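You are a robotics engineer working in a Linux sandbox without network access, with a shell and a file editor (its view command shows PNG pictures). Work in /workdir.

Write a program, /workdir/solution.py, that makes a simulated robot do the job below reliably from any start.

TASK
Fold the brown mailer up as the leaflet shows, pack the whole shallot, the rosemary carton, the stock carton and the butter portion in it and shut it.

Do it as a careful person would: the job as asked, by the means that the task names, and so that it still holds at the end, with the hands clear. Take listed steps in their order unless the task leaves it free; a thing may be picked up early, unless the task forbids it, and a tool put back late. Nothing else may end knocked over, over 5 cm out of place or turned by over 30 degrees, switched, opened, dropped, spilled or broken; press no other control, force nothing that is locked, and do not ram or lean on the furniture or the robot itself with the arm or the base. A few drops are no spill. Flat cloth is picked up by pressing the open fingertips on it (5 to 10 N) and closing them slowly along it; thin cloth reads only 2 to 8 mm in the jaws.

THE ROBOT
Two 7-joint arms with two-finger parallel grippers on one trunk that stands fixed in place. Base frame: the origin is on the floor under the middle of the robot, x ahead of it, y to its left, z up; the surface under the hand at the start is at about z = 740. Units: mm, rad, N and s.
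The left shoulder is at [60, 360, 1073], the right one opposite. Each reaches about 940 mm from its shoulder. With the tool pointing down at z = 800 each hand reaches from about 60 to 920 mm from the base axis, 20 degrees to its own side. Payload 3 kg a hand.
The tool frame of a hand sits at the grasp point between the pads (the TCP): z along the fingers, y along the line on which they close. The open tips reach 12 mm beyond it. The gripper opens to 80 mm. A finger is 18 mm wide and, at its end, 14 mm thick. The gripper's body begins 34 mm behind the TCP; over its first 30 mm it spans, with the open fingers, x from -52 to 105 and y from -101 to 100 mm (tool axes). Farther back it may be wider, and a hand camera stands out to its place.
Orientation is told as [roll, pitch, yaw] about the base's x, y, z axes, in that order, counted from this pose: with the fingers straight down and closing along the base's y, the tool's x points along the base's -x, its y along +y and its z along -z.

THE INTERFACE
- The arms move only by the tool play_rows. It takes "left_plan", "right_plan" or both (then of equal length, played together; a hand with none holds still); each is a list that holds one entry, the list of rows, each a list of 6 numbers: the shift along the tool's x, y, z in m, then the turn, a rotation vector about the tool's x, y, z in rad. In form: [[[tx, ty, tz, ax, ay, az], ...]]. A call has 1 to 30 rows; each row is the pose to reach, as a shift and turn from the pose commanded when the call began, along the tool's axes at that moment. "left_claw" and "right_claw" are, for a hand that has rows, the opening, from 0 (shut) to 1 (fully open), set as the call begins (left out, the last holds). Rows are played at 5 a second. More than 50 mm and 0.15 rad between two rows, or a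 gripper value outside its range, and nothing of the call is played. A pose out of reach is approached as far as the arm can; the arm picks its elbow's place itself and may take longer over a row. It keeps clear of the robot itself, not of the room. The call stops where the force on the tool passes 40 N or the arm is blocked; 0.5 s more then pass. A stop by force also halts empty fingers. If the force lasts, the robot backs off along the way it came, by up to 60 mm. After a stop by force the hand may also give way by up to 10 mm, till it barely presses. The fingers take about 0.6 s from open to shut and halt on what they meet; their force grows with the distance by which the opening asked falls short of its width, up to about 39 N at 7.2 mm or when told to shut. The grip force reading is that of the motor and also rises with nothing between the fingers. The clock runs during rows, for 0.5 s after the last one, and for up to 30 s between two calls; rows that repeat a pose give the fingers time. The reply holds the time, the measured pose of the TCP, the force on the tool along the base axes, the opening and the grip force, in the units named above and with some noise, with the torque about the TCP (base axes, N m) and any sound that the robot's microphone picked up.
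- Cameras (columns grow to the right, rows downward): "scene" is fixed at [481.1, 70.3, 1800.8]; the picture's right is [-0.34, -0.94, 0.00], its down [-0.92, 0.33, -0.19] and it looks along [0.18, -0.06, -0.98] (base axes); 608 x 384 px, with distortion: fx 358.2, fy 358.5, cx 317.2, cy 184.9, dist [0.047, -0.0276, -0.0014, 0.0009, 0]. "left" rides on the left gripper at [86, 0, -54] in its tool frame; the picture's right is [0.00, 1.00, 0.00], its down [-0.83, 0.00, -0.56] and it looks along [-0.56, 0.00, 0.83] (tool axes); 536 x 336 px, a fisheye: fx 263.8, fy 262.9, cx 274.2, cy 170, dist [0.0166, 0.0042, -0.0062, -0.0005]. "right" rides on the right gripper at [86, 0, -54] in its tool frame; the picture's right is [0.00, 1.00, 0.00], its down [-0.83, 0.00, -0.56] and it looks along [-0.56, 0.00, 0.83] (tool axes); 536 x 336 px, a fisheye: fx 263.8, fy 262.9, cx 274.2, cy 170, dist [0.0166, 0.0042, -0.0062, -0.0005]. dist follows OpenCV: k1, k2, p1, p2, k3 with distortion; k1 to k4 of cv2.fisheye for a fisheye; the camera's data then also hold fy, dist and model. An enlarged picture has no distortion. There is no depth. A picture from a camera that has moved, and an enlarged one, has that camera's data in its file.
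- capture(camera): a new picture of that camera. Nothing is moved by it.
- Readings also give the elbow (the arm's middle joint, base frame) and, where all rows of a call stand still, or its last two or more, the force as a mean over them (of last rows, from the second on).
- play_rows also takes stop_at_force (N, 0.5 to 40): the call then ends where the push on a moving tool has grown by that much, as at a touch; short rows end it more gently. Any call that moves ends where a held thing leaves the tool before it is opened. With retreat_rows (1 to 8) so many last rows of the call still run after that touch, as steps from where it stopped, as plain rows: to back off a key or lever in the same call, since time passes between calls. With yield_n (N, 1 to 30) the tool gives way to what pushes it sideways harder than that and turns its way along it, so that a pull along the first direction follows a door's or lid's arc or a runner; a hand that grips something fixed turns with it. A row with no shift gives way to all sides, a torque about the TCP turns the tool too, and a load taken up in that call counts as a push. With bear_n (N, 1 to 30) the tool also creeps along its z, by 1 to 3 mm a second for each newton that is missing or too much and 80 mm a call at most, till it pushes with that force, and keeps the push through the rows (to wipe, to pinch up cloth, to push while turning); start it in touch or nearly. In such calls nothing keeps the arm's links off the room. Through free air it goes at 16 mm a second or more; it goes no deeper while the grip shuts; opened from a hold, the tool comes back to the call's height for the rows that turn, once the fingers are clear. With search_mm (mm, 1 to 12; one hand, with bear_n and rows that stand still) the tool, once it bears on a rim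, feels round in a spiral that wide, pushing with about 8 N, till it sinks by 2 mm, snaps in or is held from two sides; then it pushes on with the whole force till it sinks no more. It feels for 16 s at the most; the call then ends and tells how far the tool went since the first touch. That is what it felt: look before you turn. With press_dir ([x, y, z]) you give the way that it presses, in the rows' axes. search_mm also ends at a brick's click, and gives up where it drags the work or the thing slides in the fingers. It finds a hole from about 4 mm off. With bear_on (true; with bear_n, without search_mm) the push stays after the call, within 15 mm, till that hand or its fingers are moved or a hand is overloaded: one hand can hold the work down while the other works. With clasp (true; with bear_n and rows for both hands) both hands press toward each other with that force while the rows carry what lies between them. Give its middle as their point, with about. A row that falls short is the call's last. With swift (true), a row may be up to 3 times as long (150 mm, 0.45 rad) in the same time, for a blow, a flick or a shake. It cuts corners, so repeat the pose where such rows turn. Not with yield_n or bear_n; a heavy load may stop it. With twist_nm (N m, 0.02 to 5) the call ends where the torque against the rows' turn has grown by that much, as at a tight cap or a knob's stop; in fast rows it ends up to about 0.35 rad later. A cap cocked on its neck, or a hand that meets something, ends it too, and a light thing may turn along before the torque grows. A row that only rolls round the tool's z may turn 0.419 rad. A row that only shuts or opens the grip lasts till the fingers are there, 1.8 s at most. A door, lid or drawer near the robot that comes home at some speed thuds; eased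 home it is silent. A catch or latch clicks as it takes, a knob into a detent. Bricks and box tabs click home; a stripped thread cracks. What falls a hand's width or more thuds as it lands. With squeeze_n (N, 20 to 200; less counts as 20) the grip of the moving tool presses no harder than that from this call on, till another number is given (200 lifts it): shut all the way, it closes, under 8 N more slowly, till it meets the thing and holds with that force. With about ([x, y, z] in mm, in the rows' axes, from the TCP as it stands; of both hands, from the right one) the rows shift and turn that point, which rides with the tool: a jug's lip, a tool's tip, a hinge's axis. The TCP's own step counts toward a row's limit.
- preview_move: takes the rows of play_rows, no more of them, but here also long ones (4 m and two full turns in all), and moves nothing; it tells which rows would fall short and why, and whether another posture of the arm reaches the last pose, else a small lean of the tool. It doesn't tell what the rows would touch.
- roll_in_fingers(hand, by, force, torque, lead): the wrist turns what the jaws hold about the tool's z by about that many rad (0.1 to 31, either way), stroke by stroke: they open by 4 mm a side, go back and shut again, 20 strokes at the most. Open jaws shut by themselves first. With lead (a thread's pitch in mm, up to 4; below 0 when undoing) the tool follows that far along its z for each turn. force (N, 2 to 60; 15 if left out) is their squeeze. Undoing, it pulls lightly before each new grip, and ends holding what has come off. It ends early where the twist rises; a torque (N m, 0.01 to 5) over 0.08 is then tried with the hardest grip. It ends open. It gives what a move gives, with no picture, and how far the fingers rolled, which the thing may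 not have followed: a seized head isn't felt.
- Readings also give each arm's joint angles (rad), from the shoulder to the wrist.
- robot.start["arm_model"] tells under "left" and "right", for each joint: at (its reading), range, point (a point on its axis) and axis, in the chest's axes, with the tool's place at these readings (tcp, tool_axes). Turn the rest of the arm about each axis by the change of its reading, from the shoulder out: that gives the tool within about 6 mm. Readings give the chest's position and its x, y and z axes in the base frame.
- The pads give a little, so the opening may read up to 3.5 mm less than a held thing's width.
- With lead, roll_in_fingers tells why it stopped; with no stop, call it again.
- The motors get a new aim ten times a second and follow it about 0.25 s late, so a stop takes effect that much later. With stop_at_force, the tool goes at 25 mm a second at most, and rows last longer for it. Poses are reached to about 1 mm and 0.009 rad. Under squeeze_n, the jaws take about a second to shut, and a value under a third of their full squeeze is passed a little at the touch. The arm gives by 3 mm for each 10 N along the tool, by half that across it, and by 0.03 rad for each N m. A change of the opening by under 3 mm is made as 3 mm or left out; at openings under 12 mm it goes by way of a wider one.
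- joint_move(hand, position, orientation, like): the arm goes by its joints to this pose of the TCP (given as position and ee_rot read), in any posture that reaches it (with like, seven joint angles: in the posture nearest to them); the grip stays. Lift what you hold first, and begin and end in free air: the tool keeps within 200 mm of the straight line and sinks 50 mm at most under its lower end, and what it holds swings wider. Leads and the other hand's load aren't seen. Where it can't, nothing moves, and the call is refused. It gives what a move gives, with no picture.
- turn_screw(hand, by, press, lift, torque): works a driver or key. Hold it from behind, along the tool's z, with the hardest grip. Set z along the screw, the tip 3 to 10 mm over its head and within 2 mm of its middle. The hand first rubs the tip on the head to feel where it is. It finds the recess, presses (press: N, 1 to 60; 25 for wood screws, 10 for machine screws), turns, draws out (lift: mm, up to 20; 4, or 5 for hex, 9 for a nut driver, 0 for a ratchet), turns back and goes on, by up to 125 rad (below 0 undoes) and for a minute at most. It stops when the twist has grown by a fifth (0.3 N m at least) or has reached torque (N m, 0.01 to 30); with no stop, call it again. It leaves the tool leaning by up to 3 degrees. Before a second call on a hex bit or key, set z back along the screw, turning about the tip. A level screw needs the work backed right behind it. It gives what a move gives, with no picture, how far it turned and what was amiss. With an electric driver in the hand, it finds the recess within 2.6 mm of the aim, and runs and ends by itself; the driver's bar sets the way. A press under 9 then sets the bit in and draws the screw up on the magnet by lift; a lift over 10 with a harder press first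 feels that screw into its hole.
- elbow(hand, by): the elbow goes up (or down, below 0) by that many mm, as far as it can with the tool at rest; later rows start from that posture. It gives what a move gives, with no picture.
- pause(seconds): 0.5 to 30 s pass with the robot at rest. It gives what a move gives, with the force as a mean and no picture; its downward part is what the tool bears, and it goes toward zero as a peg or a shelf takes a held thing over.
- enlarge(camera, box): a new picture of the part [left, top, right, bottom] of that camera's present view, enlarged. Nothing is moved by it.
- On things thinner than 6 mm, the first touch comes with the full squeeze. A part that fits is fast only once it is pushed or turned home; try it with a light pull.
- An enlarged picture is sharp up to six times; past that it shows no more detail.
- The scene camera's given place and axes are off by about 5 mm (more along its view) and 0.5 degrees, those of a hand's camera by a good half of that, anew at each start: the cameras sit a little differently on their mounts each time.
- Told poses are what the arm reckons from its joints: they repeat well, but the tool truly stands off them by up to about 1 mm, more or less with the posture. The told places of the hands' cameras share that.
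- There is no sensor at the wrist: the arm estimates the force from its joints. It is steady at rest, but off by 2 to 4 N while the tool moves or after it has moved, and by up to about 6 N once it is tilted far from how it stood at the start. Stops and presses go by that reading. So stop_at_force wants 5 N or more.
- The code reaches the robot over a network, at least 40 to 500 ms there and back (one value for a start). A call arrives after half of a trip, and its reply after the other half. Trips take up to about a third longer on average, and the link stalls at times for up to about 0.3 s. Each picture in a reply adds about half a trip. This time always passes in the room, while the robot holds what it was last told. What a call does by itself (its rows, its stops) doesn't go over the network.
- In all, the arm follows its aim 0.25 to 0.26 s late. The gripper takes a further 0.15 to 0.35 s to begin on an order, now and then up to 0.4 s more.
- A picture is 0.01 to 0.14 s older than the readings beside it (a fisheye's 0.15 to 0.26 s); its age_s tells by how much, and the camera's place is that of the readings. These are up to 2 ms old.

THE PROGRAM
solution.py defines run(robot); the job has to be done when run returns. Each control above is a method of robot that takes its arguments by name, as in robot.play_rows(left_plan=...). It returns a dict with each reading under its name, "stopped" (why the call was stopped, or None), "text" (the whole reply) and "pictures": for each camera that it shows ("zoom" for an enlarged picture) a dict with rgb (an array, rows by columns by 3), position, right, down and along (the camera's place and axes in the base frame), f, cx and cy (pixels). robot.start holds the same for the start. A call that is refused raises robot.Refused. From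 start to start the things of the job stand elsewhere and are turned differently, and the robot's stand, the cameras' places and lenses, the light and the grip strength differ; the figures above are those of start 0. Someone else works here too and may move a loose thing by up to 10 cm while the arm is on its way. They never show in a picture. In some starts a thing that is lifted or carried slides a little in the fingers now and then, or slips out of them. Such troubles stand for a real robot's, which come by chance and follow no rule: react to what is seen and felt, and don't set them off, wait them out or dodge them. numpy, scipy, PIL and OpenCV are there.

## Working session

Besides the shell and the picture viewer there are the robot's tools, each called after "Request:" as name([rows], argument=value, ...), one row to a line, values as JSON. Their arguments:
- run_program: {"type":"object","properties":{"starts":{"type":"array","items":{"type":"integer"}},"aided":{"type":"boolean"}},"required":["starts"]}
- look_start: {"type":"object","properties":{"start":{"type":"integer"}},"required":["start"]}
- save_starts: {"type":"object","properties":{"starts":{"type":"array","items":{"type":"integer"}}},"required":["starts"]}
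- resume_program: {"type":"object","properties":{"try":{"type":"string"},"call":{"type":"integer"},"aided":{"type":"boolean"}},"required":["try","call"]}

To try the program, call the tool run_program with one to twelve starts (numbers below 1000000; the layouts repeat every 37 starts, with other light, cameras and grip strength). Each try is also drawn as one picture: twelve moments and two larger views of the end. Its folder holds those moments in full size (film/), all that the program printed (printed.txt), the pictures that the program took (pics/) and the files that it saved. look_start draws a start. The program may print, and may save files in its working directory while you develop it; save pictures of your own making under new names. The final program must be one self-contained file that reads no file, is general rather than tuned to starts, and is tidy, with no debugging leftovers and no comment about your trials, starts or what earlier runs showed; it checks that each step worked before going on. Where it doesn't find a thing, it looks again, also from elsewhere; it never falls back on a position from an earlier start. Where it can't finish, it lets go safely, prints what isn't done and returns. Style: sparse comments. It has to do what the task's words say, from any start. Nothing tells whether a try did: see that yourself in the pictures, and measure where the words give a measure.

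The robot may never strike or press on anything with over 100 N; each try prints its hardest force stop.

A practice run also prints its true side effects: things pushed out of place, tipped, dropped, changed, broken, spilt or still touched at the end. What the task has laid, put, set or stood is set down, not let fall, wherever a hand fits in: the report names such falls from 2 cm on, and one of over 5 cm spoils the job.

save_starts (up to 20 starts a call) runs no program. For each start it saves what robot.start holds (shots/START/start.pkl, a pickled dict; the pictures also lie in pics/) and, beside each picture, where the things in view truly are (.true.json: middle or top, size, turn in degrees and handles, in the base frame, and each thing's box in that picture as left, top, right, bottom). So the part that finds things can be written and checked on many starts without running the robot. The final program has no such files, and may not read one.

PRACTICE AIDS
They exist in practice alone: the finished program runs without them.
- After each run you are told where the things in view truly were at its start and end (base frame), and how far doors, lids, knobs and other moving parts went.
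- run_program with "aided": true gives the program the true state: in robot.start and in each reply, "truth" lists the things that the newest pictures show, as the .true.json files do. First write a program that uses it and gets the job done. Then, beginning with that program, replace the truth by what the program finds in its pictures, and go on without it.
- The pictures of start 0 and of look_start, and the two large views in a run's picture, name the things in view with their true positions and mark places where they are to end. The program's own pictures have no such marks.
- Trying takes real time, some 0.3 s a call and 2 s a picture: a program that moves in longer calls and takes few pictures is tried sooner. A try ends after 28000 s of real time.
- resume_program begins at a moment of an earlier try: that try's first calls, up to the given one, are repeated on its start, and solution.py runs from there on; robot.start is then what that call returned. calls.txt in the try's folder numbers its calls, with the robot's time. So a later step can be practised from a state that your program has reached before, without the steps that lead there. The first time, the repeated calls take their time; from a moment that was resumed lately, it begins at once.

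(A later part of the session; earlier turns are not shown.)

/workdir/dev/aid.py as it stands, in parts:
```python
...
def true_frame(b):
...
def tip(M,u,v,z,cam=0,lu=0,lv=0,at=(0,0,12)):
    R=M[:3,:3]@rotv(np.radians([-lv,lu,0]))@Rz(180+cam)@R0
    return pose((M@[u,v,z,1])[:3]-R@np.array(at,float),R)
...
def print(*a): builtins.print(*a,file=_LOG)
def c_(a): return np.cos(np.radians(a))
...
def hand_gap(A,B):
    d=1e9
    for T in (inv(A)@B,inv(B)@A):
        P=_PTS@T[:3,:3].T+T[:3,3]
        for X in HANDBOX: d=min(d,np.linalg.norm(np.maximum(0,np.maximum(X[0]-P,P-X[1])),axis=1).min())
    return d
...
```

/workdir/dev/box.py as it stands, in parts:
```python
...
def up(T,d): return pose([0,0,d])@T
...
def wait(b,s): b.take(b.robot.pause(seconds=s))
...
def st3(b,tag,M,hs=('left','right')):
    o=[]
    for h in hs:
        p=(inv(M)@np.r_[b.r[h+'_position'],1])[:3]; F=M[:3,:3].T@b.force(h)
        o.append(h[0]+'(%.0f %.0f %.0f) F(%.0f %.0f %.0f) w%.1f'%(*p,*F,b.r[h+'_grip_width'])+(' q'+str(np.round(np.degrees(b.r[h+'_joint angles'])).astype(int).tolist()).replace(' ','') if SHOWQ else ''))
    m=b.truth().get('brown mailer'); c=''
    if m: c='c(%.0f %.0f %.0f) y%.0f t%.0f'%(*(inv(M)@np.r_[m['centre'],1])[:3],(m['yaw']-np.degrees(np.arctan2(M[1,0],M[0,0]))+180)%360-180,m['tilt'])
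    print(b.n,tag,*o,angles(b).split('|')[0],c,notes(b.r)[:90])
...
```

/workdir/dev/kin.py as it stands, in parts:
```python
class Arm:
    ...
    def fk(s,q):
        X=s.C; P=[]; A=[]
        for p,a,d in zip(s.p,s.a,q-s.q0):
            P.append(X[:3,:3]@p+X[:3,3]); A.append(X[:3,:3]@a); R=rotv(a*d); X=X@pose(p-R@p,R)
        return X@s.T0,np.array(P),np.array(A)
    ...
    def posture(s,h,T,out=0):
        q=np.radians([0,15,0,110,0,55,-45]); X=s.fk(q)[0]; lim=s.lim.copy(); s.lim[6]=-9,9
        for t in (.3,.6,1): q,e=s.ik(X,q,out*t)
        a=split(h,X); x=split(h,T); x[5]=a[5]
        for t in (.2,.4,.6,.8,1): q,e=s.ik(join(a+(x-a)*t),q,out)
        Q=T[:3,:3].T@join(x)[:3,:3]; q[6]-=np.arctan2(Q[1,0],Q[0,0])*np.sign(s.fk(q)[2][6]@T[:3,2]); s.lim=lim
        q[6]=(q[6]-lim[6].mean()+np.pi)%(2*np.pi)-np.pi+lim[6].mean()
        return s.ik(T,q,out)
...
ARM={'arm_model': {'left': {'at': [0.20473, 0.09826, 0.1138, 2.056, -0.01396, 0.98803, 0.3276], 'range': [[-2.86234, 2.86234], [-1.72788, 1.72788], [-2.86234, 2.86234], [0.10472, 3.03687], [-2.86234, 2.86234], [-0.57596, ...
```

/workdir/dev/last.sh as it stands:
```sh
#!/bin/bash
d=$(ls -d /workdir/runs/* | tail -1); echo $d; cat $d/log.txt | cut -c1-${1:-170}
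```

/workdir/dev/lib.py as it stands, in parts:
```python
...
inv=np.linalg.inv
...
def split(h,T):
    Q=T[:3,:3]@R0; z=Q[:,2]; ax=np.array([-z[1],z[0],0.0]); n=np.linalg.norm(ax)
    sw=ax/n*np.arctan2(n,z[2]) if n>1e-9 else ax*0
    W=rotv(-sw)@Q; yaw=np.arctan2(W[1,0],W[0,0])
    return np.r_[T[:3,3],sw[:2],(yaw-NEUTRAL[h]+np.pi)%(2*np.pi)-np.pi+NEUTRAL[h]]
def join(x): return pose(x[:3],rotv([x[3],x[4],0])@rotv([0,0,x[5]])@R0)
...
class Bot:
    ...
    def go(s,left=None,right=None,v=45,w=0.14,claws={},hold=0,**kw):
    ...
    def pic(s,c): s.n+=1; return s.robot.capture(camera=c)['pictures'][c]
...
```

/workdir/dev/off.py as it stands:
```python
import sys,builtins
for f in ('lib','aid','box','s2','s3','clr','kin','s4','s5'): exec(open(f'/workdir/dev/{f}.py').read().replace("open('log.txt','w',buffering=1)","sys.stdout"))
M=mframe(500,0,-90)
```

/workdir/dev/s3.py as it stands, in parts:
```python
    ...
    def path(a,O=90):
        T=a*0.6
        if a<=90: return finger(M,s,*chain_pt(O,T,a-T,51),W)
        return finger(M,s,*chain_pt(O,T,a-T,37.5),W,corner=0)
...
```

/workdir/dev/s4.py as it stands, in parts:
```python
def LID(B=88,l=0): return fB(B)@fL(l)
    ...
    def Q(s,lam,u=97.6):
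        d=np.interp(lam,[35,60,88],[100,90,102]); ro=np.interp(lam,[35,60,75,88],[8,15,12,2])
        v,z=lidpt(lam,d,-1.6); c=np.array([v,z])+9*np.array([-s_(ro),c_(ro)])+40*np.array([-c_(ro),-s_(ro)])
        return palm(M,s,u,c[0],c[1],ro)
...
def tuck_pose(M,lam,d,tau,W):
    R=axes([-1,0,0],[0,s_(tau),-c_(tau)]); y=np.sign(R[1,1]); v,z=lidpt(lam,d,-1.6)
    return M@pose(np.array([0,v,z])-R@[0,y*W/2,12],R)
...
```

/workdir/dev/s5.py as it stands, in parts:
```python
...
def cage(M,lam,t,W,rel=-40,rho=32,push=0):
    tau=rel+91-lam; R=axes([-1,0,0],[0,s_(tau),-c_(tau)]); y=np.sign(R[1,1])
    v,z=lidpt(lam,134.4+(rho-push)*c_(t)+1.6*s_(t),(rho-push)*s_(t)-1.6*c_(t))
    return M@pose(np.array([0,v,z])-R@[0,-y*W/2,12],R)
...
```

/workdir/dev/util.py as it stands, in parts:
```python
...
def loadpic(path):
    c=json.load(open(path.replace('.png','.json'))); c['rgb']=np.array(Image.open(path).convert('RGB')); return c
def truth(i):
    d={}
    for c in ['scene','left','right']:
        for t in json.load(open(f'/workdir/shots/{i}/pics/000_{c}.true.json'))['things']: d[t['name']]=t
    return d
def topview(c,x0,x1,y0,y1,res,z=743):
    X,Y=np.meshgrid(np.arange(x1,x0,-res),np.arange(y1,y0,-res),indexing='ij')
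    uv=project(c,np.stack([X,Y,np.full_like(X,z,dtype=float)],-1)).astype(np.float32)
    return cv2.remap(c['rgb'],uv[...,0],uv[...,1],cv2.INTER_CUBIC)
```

Request:
resume_program(try="065_start5", call=256, aided=true)

```text
start 5: the program ran to its end; ended at 758 s after 15 calls; force stops 0; side effects: none; picture: runs/066_start5/film.png
truly, at the start (base frame, mm): brown mailer middle [613.0, 9.0, 742.0], turned -172.0 degrees; whole shallot middle [640.0, 304.0, 755.0], turned -166.0 degrees; brown mailer inside top [614.0, 5.0, 743.0], turned -172.0 degrees; rosemary carton middle [480.0, 249.0, 751.0], turned -50.0 degrees; stock carton middle [588.0, -419.0, 751.0], turned 68.0 degrees; butter portion middle [448.0, -336.0, 751.0], turned 58.0 degrees; brown mailer right lid wing middle [523.0, -208.0, 742.0], turned to 0.0 degrees (shut 90.0, open 0.0); brown mailer front wall middle [599.0, 108.0, 742.0], turned to -0.0 degrees (shut 90.0, open 0.0); brown mailer lid middle [642.0, -189.0, 742.0], turned to -0.0 degrees (shut 90.0, open 0.0); brown mailer tuck flap middle [655.0, -283.0, 742.0], turned to 0.0 degrees (shut 90.0, open 0.0); brown mailer left front ear middle [734.0, 126.0, 742.0], turned to -0.0 degrees (shut 90.0, open 0.0); brown mailer right back ear middle [493.0, -109.0, 742.0], turned to -0.0 degrees (shut 90.0, open 0.0); brown mailer right front ear middle [465.0, 88.0, 742.0], turned to -0.0 degrees (shut 90.0, open 0.0); brown mailer back wall middle [628.0, -91.0, 742.0], turned to 0.0 degrees (shut 90.0, open 0.0); brown mailer left outer wall middle [752.0, 29.0, 742.0], turned to 0.0 degrees (shut 90.0, open 0.0); brown mailer right outer wall middle [475.0, -11.0, 742.0], turned to 0.0 degrees (shut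 90.0, open 0.0)
truly, at the end (base frame, mm): brown mailer middle [500.0, -8.0, 741.0], turned -92.0 degrees; whole shallot middle [690.0, 369.0, 755.0], turned 180.0 degrees; rosemary carton middle [541.0, 389.0, 751.0], turned 0.0 degrees; stock carton middle [588.0, -419.0, 751.0], turned 68.0 degrees; butter portion middle [439.0, -410.0, 751.0], turned 0.0 degrees; brown mailer tuck flap middle [431.0, -6.0, 872.0], turned to 55.9 degrees (shut 90.0, open 0.0); brown mailer lid middle [512.0, -8.0, 843.0], turned to 53.7 degrees (shut 90.0, open 0.0); brown mailer right wall top middle [497.0, -113.0, 805.0], turned to 86.9 degrees (shut 90.0, open 0.0); brown mailer right lid wing middle [494.0, -102.0, 825.0], turned to 96.2 degrees (shut 90.0, open 0.0); brown mailer left lid wing middle [500.0, 88.0, 825.0], turned to 93.5 degrees (shut 90.0, open 0.0); brown mailer right outer wall middle [496.0, -116.0, 773.0], turned to 89.6 degrees (shut 90.0, open 0.0); brown mailer right inner wall middle [497.0, -109.0, 774.0], turned to 92.4 degrees (shut 90.0, open 0.0); brown mailer front wall middle [431.0, -6.0, 773.0], turned to 91.1 degrees (shut 90.0, open 0.0); brown mailer left wall top middle [503.0, 97.0, 805.0], turned to 88.3 degrees (shut 90.0, open 0.0); brown mailer left inner wall middle [503.0, 93.0, 774.0], turned to 91.1 degrees (shut 90.0, open 0.0); brown mailer back wall middle [568.0, -10.0, 773.0], turned to 91.2 degrees (shut 90.0, open 0.0)
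truly, parts that move: brown mailer right lid wing turns from 90 (shut) to 0 (open) degrees: 0 at the start, 0 to 96.4 on the way, 96.2 at the end; brown mailer front wall turns from 90 (shut) to 0 (open) degrees: -0 at the start, -0 to 91.2 on the way, 91.1 at the end; brown mailer lid turns from 90 (shut) to 0 (open) degrees: -0 at the start, -0 to 87 on the way, 53.7 at the end; brown mailer tuck flap turns from 90 (shut) to 0 (open) degrees: 0 at the start, 0 to 114.3 on the way, 55.9 at the end; brown mailer left front ear turns from 90 (shut) to 0 (open) degrees: -0 at the start, -0 to 89.6 on the way, 89.6 at the end; brown mailer right back ear turns from 90 (shut) to 0 (open) degrees: -0 at the start, -0 to -0 on the way, -0 at the end; brown mailer right front ear turns from 90 (shut) to 0 (open) degrees: -0 at the start, -0 to -0 on the way, -0 at the end; brown mailer back wall turns from 90 (shut) to 0 (open) degrees: 0 at the start, 0 to 91.2 on the way, 91.2 at the end
```

```bash
cd /workdir; dev/last.sh 200
```

```text
/workdir/runs/066_start5
0 start l(-1 -20 152) F(0 -1 1) w44.7 r(9 85 50) F(1 7 -1) w75.9 F=90 B=91 lid=41 tuck=101 RO=90 LT=88 RT=87 RI=92 LW=94 RW=96  c(0 -0 1) y-0 t0 right hand out of reach, approached as far as the arm c
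1 l40 l(-0 -24 139) F(1 -3 3) w44.7 r(9 84 50) F(1 5 -1) w75.9 F=90 B=91 lid=46 tuck=112 RO=90 LT=88 RT=87 RI=92 LW=94 RW=96  c(1 -0 1) y-0 t0 
2 l30 l(-0 -36 120) F(3 -2 3) w44.9 r(9 84 50) F(1 4 -1) w75.9 F=90 B=91 lid=56 tuck=114 RO=90 LT=88 RT=87 RI=92 LW=94 RW=96  c(1 -1 1) y-0 t0 
4 l24 l(0 -41 110) F(2 -2 4) w45.0 r(9 84 50) F(0 4 -0) w75.9 F=90 B=91 lid=62 tuck=114 LFe=90 LT=88 RT=87 RI=92 LW=94 RW=96  c(1 -1 1) y-0 t0 
5 l18 l(-0 -45 98) F(3 -2 3) w45.1 r(9 84 50) F(-0 4 -1) w75.9 F=90 B=91 lid=68 tuck=114 LFe=90 LT=88 RT=87 RI=92 LW=94 RW=96  c(1 -1 1) y-0 t0 
CALL 6
7 rel l(1 -60 100) F(2 -1 2) w59.8 F=89 B=91 lid=69 tuck=78 LFe=90 LT=88 RT=87 RI=92 LW=94 RW=96  c(2 -7 1) y-0 t0 
9 l5 l(-0 -62 87) F(2 0 3) w59.5 F=89 lid=83 tuck=67 LFe=90 LT=88 RT=87 LI=91 RI=92 LW=94 RW=96  c(0 -6 1) y-0 t0 
10 l0 l(-0 -62 80) F(-4 -5 18) w58.6 F=91 lid=87 tuck=48 LFe=90 LT=88 RT=87 LI=91 RI=92 LW=94 RW=96  c(0 -6 1) y-0 t0 
11 held l(-0 -62 80) F(-4 -5 18) w58.6 F=91 lid=87 tuck=46 LFe=90 LT=88 RT=87 LI=91 RI=92 LW=94 RW=96  c(0 -6 1) y-0 t0 
12 off l(-0 -63 198) F(1 0 -1) w59.5 F=91 lid=54 tuck=56 LFe=90 RO=90 LT=88 RT=87 RI=92 LW=94 RW=96  c(1 -12 1) y-0 t0 
13 end l(0 -63 198) F(1 0 -1) w59.5 F=91 lid=54 tuck=56 LFe=90 RO=90 LT=88 RT=87 RI=92 LW=94 RW=96  c(1 -12 1) y-0 t0 
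```

```bash
cd /workdir; cat >> dev/s5.py <<'E'
def finish(b,M,h,W):
    X=inv(M)@b.cmd[h]; y=np.sign(X[1,1]); p=(X@[0,y*W/2,12,1])[1:3]-[70.3,64.8]; tau=np.degrees(np.arctan2(X[1,2],-X[2,2]))
    lam=np.degrees(np.arctan2(p[1],-p[0])-np.arcsin(1.6/np.hypot(*p))); d=np.hypot(*p); print('rear tip',lam,d,tau)
    P=lambda l,t: tuck_pose(M,l,d,t,W)
    b.go(**{h:[P(lam-3,tau-8),P(lam-7,tau-18)]},v=2,w=.04,hold=1); st3(b,'roll',M,[h])
    b.go(**{h:[P(6,0)]},v=3,hold=1); st3(b,'l6',M,[h])
    b.go(**{h:P(-2,0)},v=2,hold=1); st3(b,'l0',M,[h]); wait(b,1); st3(b,'held',M,[h])
    b.go(**{h:up(P(0,0),120)},v=15); st3(b,'off',M,[h]); wait(b,10); st3(b,'end',M,[h]); b.pic('scene'); b.pic('left')
E
cat > dev/m.py <<'E'
def main(b):
    M=true_frame(b); finish(b,M,'left',44)
E
dev/mk.sh dev/aid.py dev/box.py dev/clr.py dev/kin.py dev/s2.py dev/s3.py dev/s4.py dev/s5.py dev/m.py
```

```text
(no output)
```

Request:
resume_program(try="066_start5", call=261, aided=true)

```text
start 5: the program ran to its end; ended at 755 s after 8 calls; force stops 0; side effects: none; picture: runs/067_start5/film.png
truly, at the start (base frame, mm): brown mailer middle [613.0, 9.0, 742.0], turned -172.0 degrees; whole shallot middle [640.0, 304.0, 755.0], turned -166.0 degrees; brown mailer inside top [614.0, 5.0, 743.0], turned -172.0 degrees; rosemary carton middle [480.0, 249.0, 751.0], turned -50.0 degrees; stock carton middle [588.0, -419.0, 751.0], turned 68.0 degrees; butter portion middle [448.0, -336.0, 751.0], turned 58.0 degrees; brown mailer right lid wing middle [523.0, -208.0, 742.0], turned to 0.0 degrees (shut 90.0, open 0.0); brown mailer front wall middle [599.0, 108.0, 742.0], turned to -0.0 degrees (shut 90.0, open 0.0); brown mailer lid middle [642.0, -189.0, 742.0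], turned to -0.0 degrees (shut 90.0, open 0.0); brown mailer tuck flap middle [655.0, -283.0, 742.0], turned to 0.0 degrees (shut 90.0, open 0.0); brown mailer left front ear middle [734.0, 126.0, 742.0], turned to -0.0 degrees (shut 90.0, open 0.0); brown mailer right back ear middle [493.0, -109.0, 742.0], turned to -0.0 degrees (shut 90.0, open 0.0); brown mailer right front ear middle [465.0, 88.0, 742.0], turned to -0.0 degrees (shut 90.0, open 0.0); brown mailer back wall middle [628.0, -91.0, 742.0], turned to 0.0 degrees (shut 90.0, open 0.0); brown mailer left outer wall middle [752.0, 29.0, 742.0], turned to 0.0 degrees (shut 90.0, open 0.0); brown mailer right outer wall middle [475.0, -11.0, 742.0], turned to 0.0 degrees (shut 90.0, open 0.0)
truly, at the end (base frame, mm): brown mailer middle [510.0, -10.0, 741.0], turned -92.0 degrees; whole shallot middle [690.0, 369.0, 755.0], turned 180.0 degrees; rosemary carton middle [541.0, 389.0, 751.0], turned 0.0 degrees; stock carton middle [588.0, -419.0, 751.0], turned 68.0 degrees; butter portion middle [439.0, -410.0, 751.0], turned 0.0 degrees; brown mailer back wall middle [579.0, -12.0, 773.0], turned to 90.9 degrees (shut 90.0, open 0.0); brown mailer lid middle [511.0, -10.0, 802.0], turned to 91.0 degrees (shut 90.0, open 0.0); brown mailer right inner wall middle [507.0, -111.0, 774.0], turned to 92.4 degrees (shut 90.0, open 0.0); brown mailer right wall top middle [507.0, -115.0, 805.0], turned to 86.9 degrees (shut 90.0, open 0.0); brown mailer right outer wall middle [507.0, -119.0, 773.0], turned to 89.6 degrees (shut 90.0, open 0.0); brown mailer left lid wing middle [513.0, 85.0, 779.0], turned to 93.6 degrees (shut 90.0, open 0.0); brown mailer left inner wall middle [513.0, 91.0, 774.0],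 turned to 91.1 degrees (shut 90.0, open 0.0); brown mailer left wall top middle [514.0, 95.0, 805.0], turned to 88.3 degrees (shut 90.0, open 0.0); brown mailer left outer wall middle [514.0, 98.0, 773.0], turned to 89.6 degrees (shut 90.0, open 0.0); brown mailer tuck flap middle [444.0, -8.0, 772.0], turned to 88.6 degrees (shut 90.0, open 0.0); brown mailer front wall middle [441.0, -8.0, 773.0], turned to 89.5 degrees (shut 90.0, open 0.0)
truly, parts that move: brown mailer right lid wing turns from 90 (shut) to 0 (open) degrees: 0 at the start, 0 to 96.3 on the way, 96.2 at the end; brown mailer front wall turns from 90 (shut) to 0 (open) degrees: -0 at the start, -0 to 90.1 on the way, 89.5 at the end; brown mailer lid turns from 90 (shut) to 0 (open) degrees: -0 at the start, -0 to 91 on the way, 91 at the end; brown mailer tuck flap turns from 90 (shut) to 0 (open) degrees: 0 at the start, 0 to 114.3 on the way, 88.6 at the end; brown mailer left front ear turns from 90 (shut) to 0 (open) degrees: -0 at the start, -0 to -0 on the way, -0 at the end; brown mailer right back ear turns from 90 (shut) to 0 (open) degrees: -0 at the start, -0 to -0 on the way, -0 at the end; brown mailer right front ear turns from 90 (shut) to 0 (open) degrees: -0 at the start, -0 to -0 on the way, -0 at the end; brown mailer back wall turns from 90 (shut) to 0 (open) degrees: 0 at the start, 0 to 91.2 on the way, 90.9 at the end
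```

```bash
cd /workdir; dev/last.sh 200
```

```text
/workdir/runs/067_start5
rear tip 19.897200420177782 95.1821670464996 31.111385210722133
1 roll l(0 -46 94) F(1 -2 4) w44.2 F=90 B=91 lid=75 tuck=101 LO=90 LT=88 RT=87 LI=91 RI=92 LW=94 RW=96  c(2 0 1) y-0 t0 
GAP 15
2 l6 l(-1 -46 88) F(2 0 2) w44.1 F=90 B=91 lid=83 tuck=96 LO=90 LT=88 RT=87 LI=91 RI=92 LW=94 RW=96  c(1 0 1) y-0 t0 
GAP 14
3 l0 l(-0 -46 75) F(1 1 3) w43.6 F=90 B=91 lid=91 tuck=89 LO=90 LT=88 RT=87 LI=91 RI=92 LW=94 RW=96  c(1 0 1) y-0 t0 
4 held l(-0 -46 75) F(1 1 2) w43.8 F=90 B=91 lid=91 tuck=89 LO=90 LT=88 RT=87 LI=91 RI=92 LW=94 RW=96  c(1 0 1) y-0 t0 
5 off l(-0 -46 198) F(1 0 -2) w43.9 B=91 lid=91 tuck=89 LO=90 RO=90 LT=88 RT=87 LI=91 RI=92 LW=94 RW=96  c(1 -1 1) y-0 t0 
6 end l(-0 -46 198) F(1 0 -2) w43.9 B=91 lid=91 tuck=89 LO=90 RO=90 LT=88 RT=87 LI=91 RI=92 LW=94 RW=96  c(1 -1 1) y-0 t0 
```

```bash
cd /workdir
cat > dev/gapm.py <<'E'
def seg(a,b,c,d):
    t=np.linspace(0,1,16)[:,None]; P=a+(b-a)*t; Q=c+(d-c)*t
    return np.linalg.norm(P[:,None]-Q,axis=-1).min()
_ARMS={h:Arm(ARM,h) for h in ('left','right')}
def parts(h,q):
    X,P,A=_ARMS[h].fk(np.array(q)); p=lambda *v:(X@np.r_[v,1])[:3]
    return dict(fore=(P[3],P[4]),wr=(P[4],P[4]),l7=(p(0,0,-230),p(0,0,-110)),hand=(p(0,-70,-73),p(0,70,-73)),cam=(p(94,0,-66),p(94,0,-66)),tip=(p(0,0,-34),p(0,0,10)))
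def dists(ql,qr):
    L=parts('left',ql); R=parts('right',qr); D={}
    for a in L:
        for b in R:
            k='-'.join(sorted((a,b))); D[k]=min(D.get(k,1e9),seg(*L[a],*R[b]))
    return D
E
cat > /tmp/t.py <<'E'
exec(open('/workdir/dev/off.py').read()); exec(open('/workdir/dev/gapm.py').read())
import json,glob
best={}
for d in sorted(glob.glob('runs/0*/trace.jsonl')):
    for l in open(d):
        r=json.loads(l); D=dists(r['left_joint angles'],r['right_joint angles'])
        if 'would meet' in r['note']: print(d,r['n'],sorted((round(v),k) for k,v in D.items())[:8]); continue
        for k,v in D.items():
            if v<best.get(k,(1e9,))[0]: best[k]=(round(v),d[5:8],r['n'])
print(best)
for lean in (15,20,30,40):
  for out in (30,50):
    T=tip(M,110,0,66,0,lean); qr,e=_ARMS['right'].posture('right',T,out)
    o=[]
    for lam in (91,60,40,18):
        C=cage(M,lam,111,43,-42); ql,e2=_ARMS['left'].posture('left',C,40); D=dists(ql,qr)
        o.append((round(hand_gap(T,C)),[(k,round(D[k])) for k in D if D[k]<best[k][0]]))
    print(lean,out,np.round(np.degrees(qr)).astype(int),o)
E
python3 /tmp/t.py
```

```text
runs/064_start5/trace.jsonl 8 [(134, 'hand-l7'), (136, 'hand-hand'), (161, 'hand-tip'), (163, 'fore-hand'), (163, 'hand-wr'), (167, 'tip-tip'), (188, 'l7-tip'), (201, 'fore-l7')]
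runs/065_start5/trace.jsonl 5 [(138, 'hand-l7'), (139, 'tip-tip'), (144, 'hand-hand'), (149, 'fore-hand'), (153, 'hand-wr'), (154, 'hand-tip'), (173, 'l7-tip'), (190, 'cam-hand')]
{'fore-fore': (271, '065', 4), 'fore-wr': (271, '065', 4), 'fore-l7': (175, '065', 4), 'fore-hand': (138, '065', 4), 'cam-fore': (254, '065', 4), 'fore-tip': (199, '065', 4), 'wr-wr': (297, '067', 4), 'l7-wr': (211, '065', 4), 'hand-wr': (148, '065', 4), 'cam-wr': (258, '065', 4), 'tip-wr': (220, '065', 4), 'l7-l7': (188, '059', 1), 'hand-l7': (129, '067', 4), 'cam-l7': (184, '058', 22), 'l7-tip': (172, '059', 1), 'hand-hand': (99, '058', 25), 'cam-hand': (167, '058', 25), 'hand-tip': (103, '059', 1), 'cam-cam': (254, '059', 1), 'cam-tip': (149, '059', 1), 'tip-tip': (108, '059', 41)}
15 30 [-36  38  54 137 -46  21 -35] [(64, [('l7-tip', 154)]), (47, [('l7-l7', 162), ('l7-tip', 142)]), (34, [('l7-l7', 159), ('l7-tip', 146)]), (45, [('l7-l7', 175), ('l7-tip', 166)])]
15 50 [-49  56  67 134 -71  37 -21] [(64, [('l7-tip', 154)]), (47, [('l7-l7', 162), ('l7-tip', 142)]), (34, [('l7-l7', 159), ('l7-tip', 146)]), (45, [('l7-l7', 175), ('l7-tip', 166)])]
20 30 [-37  38  53 139 -40  16 -43] [(75, [('l7-tip', 163)]), (53, [('l7-l7', 176), ('l7-tip', 152)]), (42, [('l7-l7', 170), ('l7-tip', 155)]), (48, [('l7-l7', 183)])]
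20 50 [-51  57  65 135 -70  32 -24] [(75, [('l7-tip', 163)]), (53, [('l7-l7', 176), ('l7-tip', 152)]), (42, [('l7-l7', 170), ('l7-tip', 155)]), (48, [('l7-l7', 183)])]
30 30 [-37  38  55 143  -4   7 -76] [(95, []), (69, [('l7-tip', 171)]), (57, []), (56, [])]
30 50 [-53  60  63 137 -65  22 -32] [(95, []), (69, [('l7-tip', 171)]), (57, []), (56, [])]
40 30 [ -35   37   57  140   49   12 -124] [(110, []), (83, []), (67, []), (66, [('wr-wr', 296)])]
40 50 [-55  62  60 139 -54  14 -47] [(110, []), (83, []), (67, []), (66, [])]
```

```bash
cd /workdir
cat dev/util.py; ls shots/0 shots/0/pics; python3 -c "
import json
t=json.load(open('/workdir/shots/5/pics/000_scene.true.json'))
print(type(t)); 
for x in (t if isinstance(t,list) else t.get('things')): print(x)
" | cut -c1-260; ls view | head -50
```

```text
import numpy as np, cv2, json, pickle, glob
from PIL import Image
def project(c, P):
    P=np.asarray(P,float); d=P-np.asarray(c['position'])
    x=d@np.asarray(c['right']); y=d@np.asarray(c['down']); z=d@np.asarray(c['along'])
    m=c.get('model'); f=c['f']; fy=c.get('fy',f)
    if m=='fisheye':
        r=np.hypot(x,y); th=np.arctan2(r,z); k=c['dist']; t2=th*th
        s=th*(1+t2*(k[0]+t2*(k[1]+t2*(k[2]+t2*k[3]))))/np.maximum(r,1e-9)
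        u,v=x*s,y*s
    else:
        z=np.maximum(z,1e-6); u,v=x/z,y/z
        if m=='radial':
            k1,k2,p1,p2,k3=c['dist']; r2=np.minimum(u*u+v*v,2.0); s=1+r2*(k1+r2*(k2+r2*k3))
            u,v=u*s+2*p1*u*v+p2*(r2+2*u*u), v*s+p1*(r2+2*v*v)+2*p2*u*v
    return np.stack([f*u+c['cx'],fy*v+c['cy']],-1)
def loadpic(path):
    c=json.load(open(path.replace('.png','.json'))); c['rgb']=np.array(Image.open(path).convert('RGB')); return c
def truth(i):
    d={}
    for c in ['scene','left','right']:
        for t in json.load(open(f'/workdir/shots/{i}/pics/000_{c}.true.json'))['things']: d[t['name']]=t
    return d
def topview(c,x0,x1,y0,y1,res,z=743):
    X,Y=np.meshgrid(np.arange(x1,x0,-res),np.arange(y1,y0,-res),indexing='ij')
    uv=project(c,np.stack([X,Y,np.full_like(X,z,dtype=float)],-1)).astype(np.float32)
    return cv2.remap(c['rgb'],uv[...,0],uv[...,1],cv2.INTER_CUBIC)
shots/0:
pics
start.pkl

shots/0/pics:
000_left.json
000_left.png
000_left.true.json
000_right.json
000_right.png
000_right.true.json
000_scene.json
000_scene.png
000_scene.true.json
<class 'dict'>
{'name': 'brown mailer', 'centre': [613.0, 9.0, 742.0], 'size': [216.0, 138.0, 3.0], 'yaw': -172.0, 'tilt': 0, 'foot_top_z': [740.0, 743.0], 'box': [301, 115, 412, 225]}
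{'name': 'whole shallot', 'centre': [640.0, 304.0, 755.0], 'size': [54.0, 34.0, 31.0], 'yaw': -166.0, 'tilt': 0, 'foot_top_z': [740.0, 771.0], 'box': [285, 58, 293, 68]}
{'name': 'brown mailer inside', 'top': [614.0, 5.0, 743.0], 'size': [172.0, 111.0], 'yaw': -172.0}
{'name': 'rosemary carton', 'centre': [480.0, 249.0, 751.0], 'size': [120.0, 45.0, 22.0], 'yaw': -50.0, 'tilt': 0, 'foot_top_z': [740.0, 762.0], 'box': [215, 110, 273, 138]}
{'name': 'stock carton', 'centre': [588.0, -419.0, 751.0], 'size': [88.0, 34.0, 22.0], 'yaw': 68.0, 'tilt': 0, 'foot_top_z': [740.0, 762.0]}
{'name': 'butter portion', 'centre': [448.0, -336.0, 751.0], 'size': [75.0, 38.0, 22.0], 'yaw': 58.0, 'tilt': 0, 'foot_top_z': [740.0, 762.0]}
{'name': 'brown mailer right lid wing', 'centre': [523.0, -208.0, 742.0], 'handles': [[503.0, -226.0, 742.0]], 'moves': 'turns', 'axis': [-0.14, 0.99, 0.0], 'pivot': [545.0, -201.0, 742.0], 'now': 0.0, 'shut_open': [90.0, 0.0], 'box': [368, 242, 383, 253]}
{'name': 'brown mailer front wall', 'centre': [599.0, 108.0, 742.0], 'moves': 'turns', 'axis': [0.99, 0.14, 0.0], 'pivot': [603.0, 77.0, 742.0], 'now': -0.0, 'shut_open': [90.0, 0.0], 'box': [282, 98, 365, 182]}
{'name': 'brown mailer lid', 'centre': [642.0, -189.0, 742.0], 'moves': 'turns', 'axis': [-0.99, -0.14, 0.0], 'pivot': [632.0, -122.0, 742.0], 'now': -0.0, 'shut_open': [90.0, 0.0], 'box': [371, 177, 476, 281]}
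{'name': 'brown mailer tuck flap', 'centre': [655.0, -283.0, 742.0], 'handles': [[658.0, -303.0, 742.0]], 'moves': 'turns', 'axis': [-0.99, -0.14, 0.0], 'pivot': [651.0, -255.0, 741.0], 'now': 0.0, 'shut_open': [90.0, 0.0], 'box': [420, 220, 489, 281]}
{'name': 'brown mailer left front ear', 'centre': [734.0, 126.0, 742.0], 'handles': [[760.0, 126.0, 742.0]], 'moves': 'turns', 'axis': [0.14, -0.99, 0.0], 'pivot': [703.0, 124.0, 742.0], 'now': -0.0, 'shut_open': [90.0, 0.0], 'box': [346, 83, 382, 115]}
{'name': 'brown mailer right back ear', 'centre': [493.0, -109.0, 742.0], 'handles': [[467.0, -108.0, 742.0]], 'moves': 'turns', 'axis': [-0.14, 0.99, 0.0], 'pivot': [524.0, -106.0, 742.0], 'now': -0.0, 'shut_open': [90.0, 0.0], 'box': [330, 224, 367, 259]}
{'name': 'brown mailer right front ear', 'centre': [465.0, 88.0, 742.0], 'handles': [[439.0, 80.0, 742.0]], 'moves': 'turns', 'axis': [-0.14, 0.99, 0.0], 'pivot': [495.0, 94.0, 742.0], 'now': -0.0, 'shut_open': [90.0, 0.0], 'box': [268, 163, 301, 200]}
{'name': 'brown mailer back wall', 'centre': [628.0, -91.0, 742.0], 'moves': 'turns', 'axis': [-0.99, -0.14, 0.0], 'pivot': [623.0, -59.0, 742.0], 'now': 0.0, 'shut_open': [90.0, 0.0], 'box': [347, 156, 432, 243]}
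{'name': 'brown mailer left outer wall', 'centre': [752.0, 29.0, 742.0], 'moves': 'turns', 'axis': [0.14, -0.99, 0.0], 'pivot': [720.0, 24.0, 742.0], 'now': 0.0, 'shut_open': [90.0, 0.0], 'box': [366, 94, 430, 155]}
{'name': 'brown mailer right outer wall', 'centre': [475.0, -11.0, 742.0], 'moves': 'turns', 'axis': [-0.14, 0.99, 0.0], 'pivot': [506.0, -7.0, 742.0], 'now': 0.0, 'shut_open': [90.0, 0.0], 'box': [281, 182, 346, 246]}
a.png
flat.npy
m0.png
m1.png
```

```bash
cd /workdir; cat > /tmp/t.py <<'E'
import sys; sys.path.insert(0,'/workdir/dev')
from util import *
OUT=[(0,-132),(105,-132),(105,-130),(145,-127),(169,-114),(169,-72),(171,-70),(178,-66),(239,-63),(239,63),(178,66),(171,70),(169,72),(169,114),(145,127),(105,130),(107,136),(124.5,150),(140,172.5),(150.3,191),(150.3,239.5),(97,258),(92,267),(92,305),(86,317),(72,323)]
OUT=np.array(OUT+[(-u,v) for u,v in OUT[::-1]])
tiles=[]
for i in range(37):
    c=loadpic(f'/workdir/shots/{i}/pics/000_scene.png'); t=truth(i)
    x0,x1,y0,y1,res=150,1100,-700,700,4.4
    im=topview(c,x0,x1,y0,y1,res).copy()
    px=lambda P:np.round(np.c_[(y1-P[:,1])/res,(x1-P[:,0])/res]).astype(np.int32)
    def poly(o,Q,col):
        a=np.radians(o['yaw']); R=np.array([[np.cos(a),-np.sin(a)],[np.sin(a),np.cos(a)]]); cv2.polylines(im,[px(Q@R.T+o['centre'][:2])],True,col,1)
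    poly(t['brown mailer'],OUT,(255,255,0))
    s=''
    for n,o in t.items():
        if n.startswith('brown'): continue
        if 'size' in o and 'centre' in o:
            a,b=o['size'][:2]; poly(o,np.array([[a,b],[-a,b],[-a,-b],[a,-b]])/2,(255,0,255) if n!='leaflet' else (255,0,0))
        s+=f" {n.split()[0][:4]}({o['centre'][0]:.0f},{o['centre'][1]:.0f},{o['centre'][2]:.0f},{o.get('yaw'):.0f})"
    cv2.putText(im,str(i),(2,14),0,0.5,(255,0,0),2)
    m=t['brown mailer']; print(i,m['centre'][:2],m['yaw'],s)
    tiles.append(im)
for k in range(2):
    T=tiles[k*20:k*20+20]; T+=[np.zeros_like(T[0])]*(20-len(T))
    Image.fromarray(np.vstack([np.hstack(T[r*4:r*4+4]) for r in range(5)])).save(f'/workdir/view/m{k}.png')
E
python3 /tmp/t.py
```

```text
0 [540.0, 45.0] 157.0  whol(436,274,755,-157) rose(722,196,751,0) stoc(484,-410,751,-32) butt(678,-366,751,178) deca(482,520,762,60)
1 [496.0, 154.0] -120.0  whol(331,360,755,-51) rose(703,419,751,-87) stoc(458,-288,751,17) butt(640,-271,751,4) deca(432,620,762,60)
2 [454.0, -10.0] -111.0  whol(430,252,755,-5) rose(629,366,751,141) stoc(574,-332,751,-78) butt(371,-479,751,121)
3 [413.0, -94.0] -76.0  whol(450,390,755,126) rose(673,286,751,-140) stoc(358,-385,751,-173) butt(736,-320,751,-29) purp(550,-620,791,-90)
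4 [421.0, -80.0] -77.0  whol(297,252,755,99) rose(579,259,751,64) stoc(351,-477,751,61) butt(484,-396,751,87)
5 [613.0, 9.0] -172.0  whol(640,304,755,-166) rose(480,249,751,-50) stoc(588,-419,751,68) butt(448,-336,751,58)
6 [585.0, 38.0] 168.0  whol(519,366,755,-156) rose(735,368,751,-27) stoc(450,-368,751,53) butt(570,-366,751,-47) rose(555,-520,791,-90) purp(650,-520,791,-90) gold(460,-520,791,-90)
7 [510.0, 35.0] 164.0  whol(355,424,755,-44) rose(453,410,751,-78) stoc(329,-306,751,145) butt(455,-345,751,-26)
8 [420.0, -164.0] -108.0  whol(311,133,755,95) rose(469,188,751,104) stoc(452,-484,751,-112) butt(350,-475,751,18)
9 [442.0, 60.0] -82.0  whol(377,478,755,176) rose(500,442,751,-42) stoc(456,-269,751,-2) butt(503,-428,751,120)
10 [422.0, -12.0] -109.0  whol(384,301,755,-53) rose(517,424,751,78) stoc(314,-338,751,-80) butt(544,-191,754,-155)
11 [527.0, 34.0] -111.0  whol(382,250,755,100) rose(494,359,751,120) stoc(578,-329,751,87) butt(369,-269,751,55) deca(482,520,762,60) dark(400,520,762,-40) purp(600,-570,791,-90)
12 [558.0, -131.0] -14.0  whol(336,290,755,-1) rose(585,293,751,-128) stoc(433,-339,751,-97) butt(563,-352,751,178)
13 [535.0, -75.0] -6.0  whol(411,268,755,-104) rose(661,370,751,109) stoc(399,-344,751,152) butt(673,-362,751,8) purp(600,-570,791,-90) rose(505,-570,791,-90)
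14 [524.0, 27.0] -34.0  whol(514,466,755,119) rose(400,329,751,86) stoc(542,-242,751,177) butt(343,-152,751,111)
15 [464.0, -96.0] -69.0  whol(567,116,755,-127) rose(612,239,751,83) stoc(393,-488,751,-103) butt(626,-385,751,-23)
16 [466.0, -16.0] 22.0  whol(398,374,755,74) rose(566,318,751,124) stoc(572,-316,751,165) butt(415,-304,751,91)
17 [548.0, 68.0] 161.0  whol(399,332,755,123) rose(529,330,751,-26) stoc(359,-283,751,-145) butt(482,-425,751,100) deca(432,470,762,60)
18 [464.0, -54.0] -81.0  whol(444,306,755,142) rose(630,212,751,19) stoc(461,-459,751,16) butt(557,-395,751,78)
19 [575.0, 198.0] -167.0  whol(345,404,755,-151) rose(467,470,751,147) stoc(454,-338,751,-153) butt(374,-219,751,4) deca(432,620,762,60) dark(350,620,762,-40)
20 [671.0, -216.0] 2.0  whol(547,368,755,-115) rose(510,191,751,161) stoc(400,-220,751,87) butt(487,-429,751,-67) rose(555,-620,791,-90) gold(460,-620,791,-90)
21 [570.0, 67.0] -17.0  whol(605,475,755,114) rose(372,355,751,10) stoc(520,-283,751,51) butt(641,-306,751,61)
22 [538.0, 86.0] -166.0  whol(754,356,755,163) rose(560,335,751,119) stoc(597,-291,751,-16) butt(421,-283,751,-74)
23 [419.0, -19.0] -134.0  whol(255,222,755,-165) rose(521,341,751,-73) stoc(448,-366,751,109) butt(338,-264,751,-122) leaf(823,68,873,-87)
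24 [538.0, 38.0] -119.0  whol(712,310,755,14) rose(635,459,751,149) stoc(435,-378,751,147) butt(643,-262,751,92)
25 [544.0, -101.0] -63.0  whol(574,166,755,127) rose(451,316,751,110) stoc(779,-409,751,-48) butt(804,-287,751,70)
26 [446.0, -56.0] -83.0  whol(645,196,755,-150) rose(459,318,751,149) stoc(481,-471,751,-78) butt(577,-324,751,28)
27 [537.0, -21.0] -101.0  whol(718,158,755,-140) rose(445,303,751,-95) stoc(566,-346,751,30) butt(390,-274,751,157)
28 [508.0, -31.0] -113.0  whol(465,226,755,80) rose(554,317,751,-22) stoc(558,-284,751,-25) butt(498,-374,751,-151)
29 [565.0, 45.0] 146.0  whol(443,341,755,-61) rose(677,371,751,-120) stoc(703,-375,751,165) butt(532,-355,751,-60) deca(482,520,762,60) dark(400,520,762,-40)
30 [567.0, -3.0] 128.0  whol(552,348,755,35) rose(462,319,751,103) stoc(415,-323,751,92) butt(536,-365,751,-98) purp(650,-520,791,-90) rose(555,-520,791,-90) gold(460,-520,791,-90)
31 [613.0, -25.0] 99.0  whol(332,275,755,87) rose(529,357,751,-64) stoc(556,-434,751,50) butt(460,-317,751,158)
32 [437.0, -112.0] -82.0  whol(433,356,755,0) rose(472,194,751,-62) stoc(561,-405,751,-106) butt(351,-405,751,57)
33 [634.0, -23.0] 88.0  whol(433,361,755,-176) rose(393,223,751,42) stoc(471,-445,751,-40) butt(449,-286,751,168)
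34 [493.0, -9.0] -53.0  whol(561,311,755,2) rose(487,348,751,96) stoc(437,-307,751,81) butt(539,-284,751,76)
35 [523.0, -19.0] -89.0  whol(686,180,755,126) rose(636,339,751,-113) stoc(701,-329,751,156) butt(441,-314,751,73)
36 [564.0, 90.0] 145.0  whol(269,220,755,67) rose(426,342,751,-29) stoc(534,-399,751,3) butt(384,-331,751,-71) deca(382,520,762,60)
```

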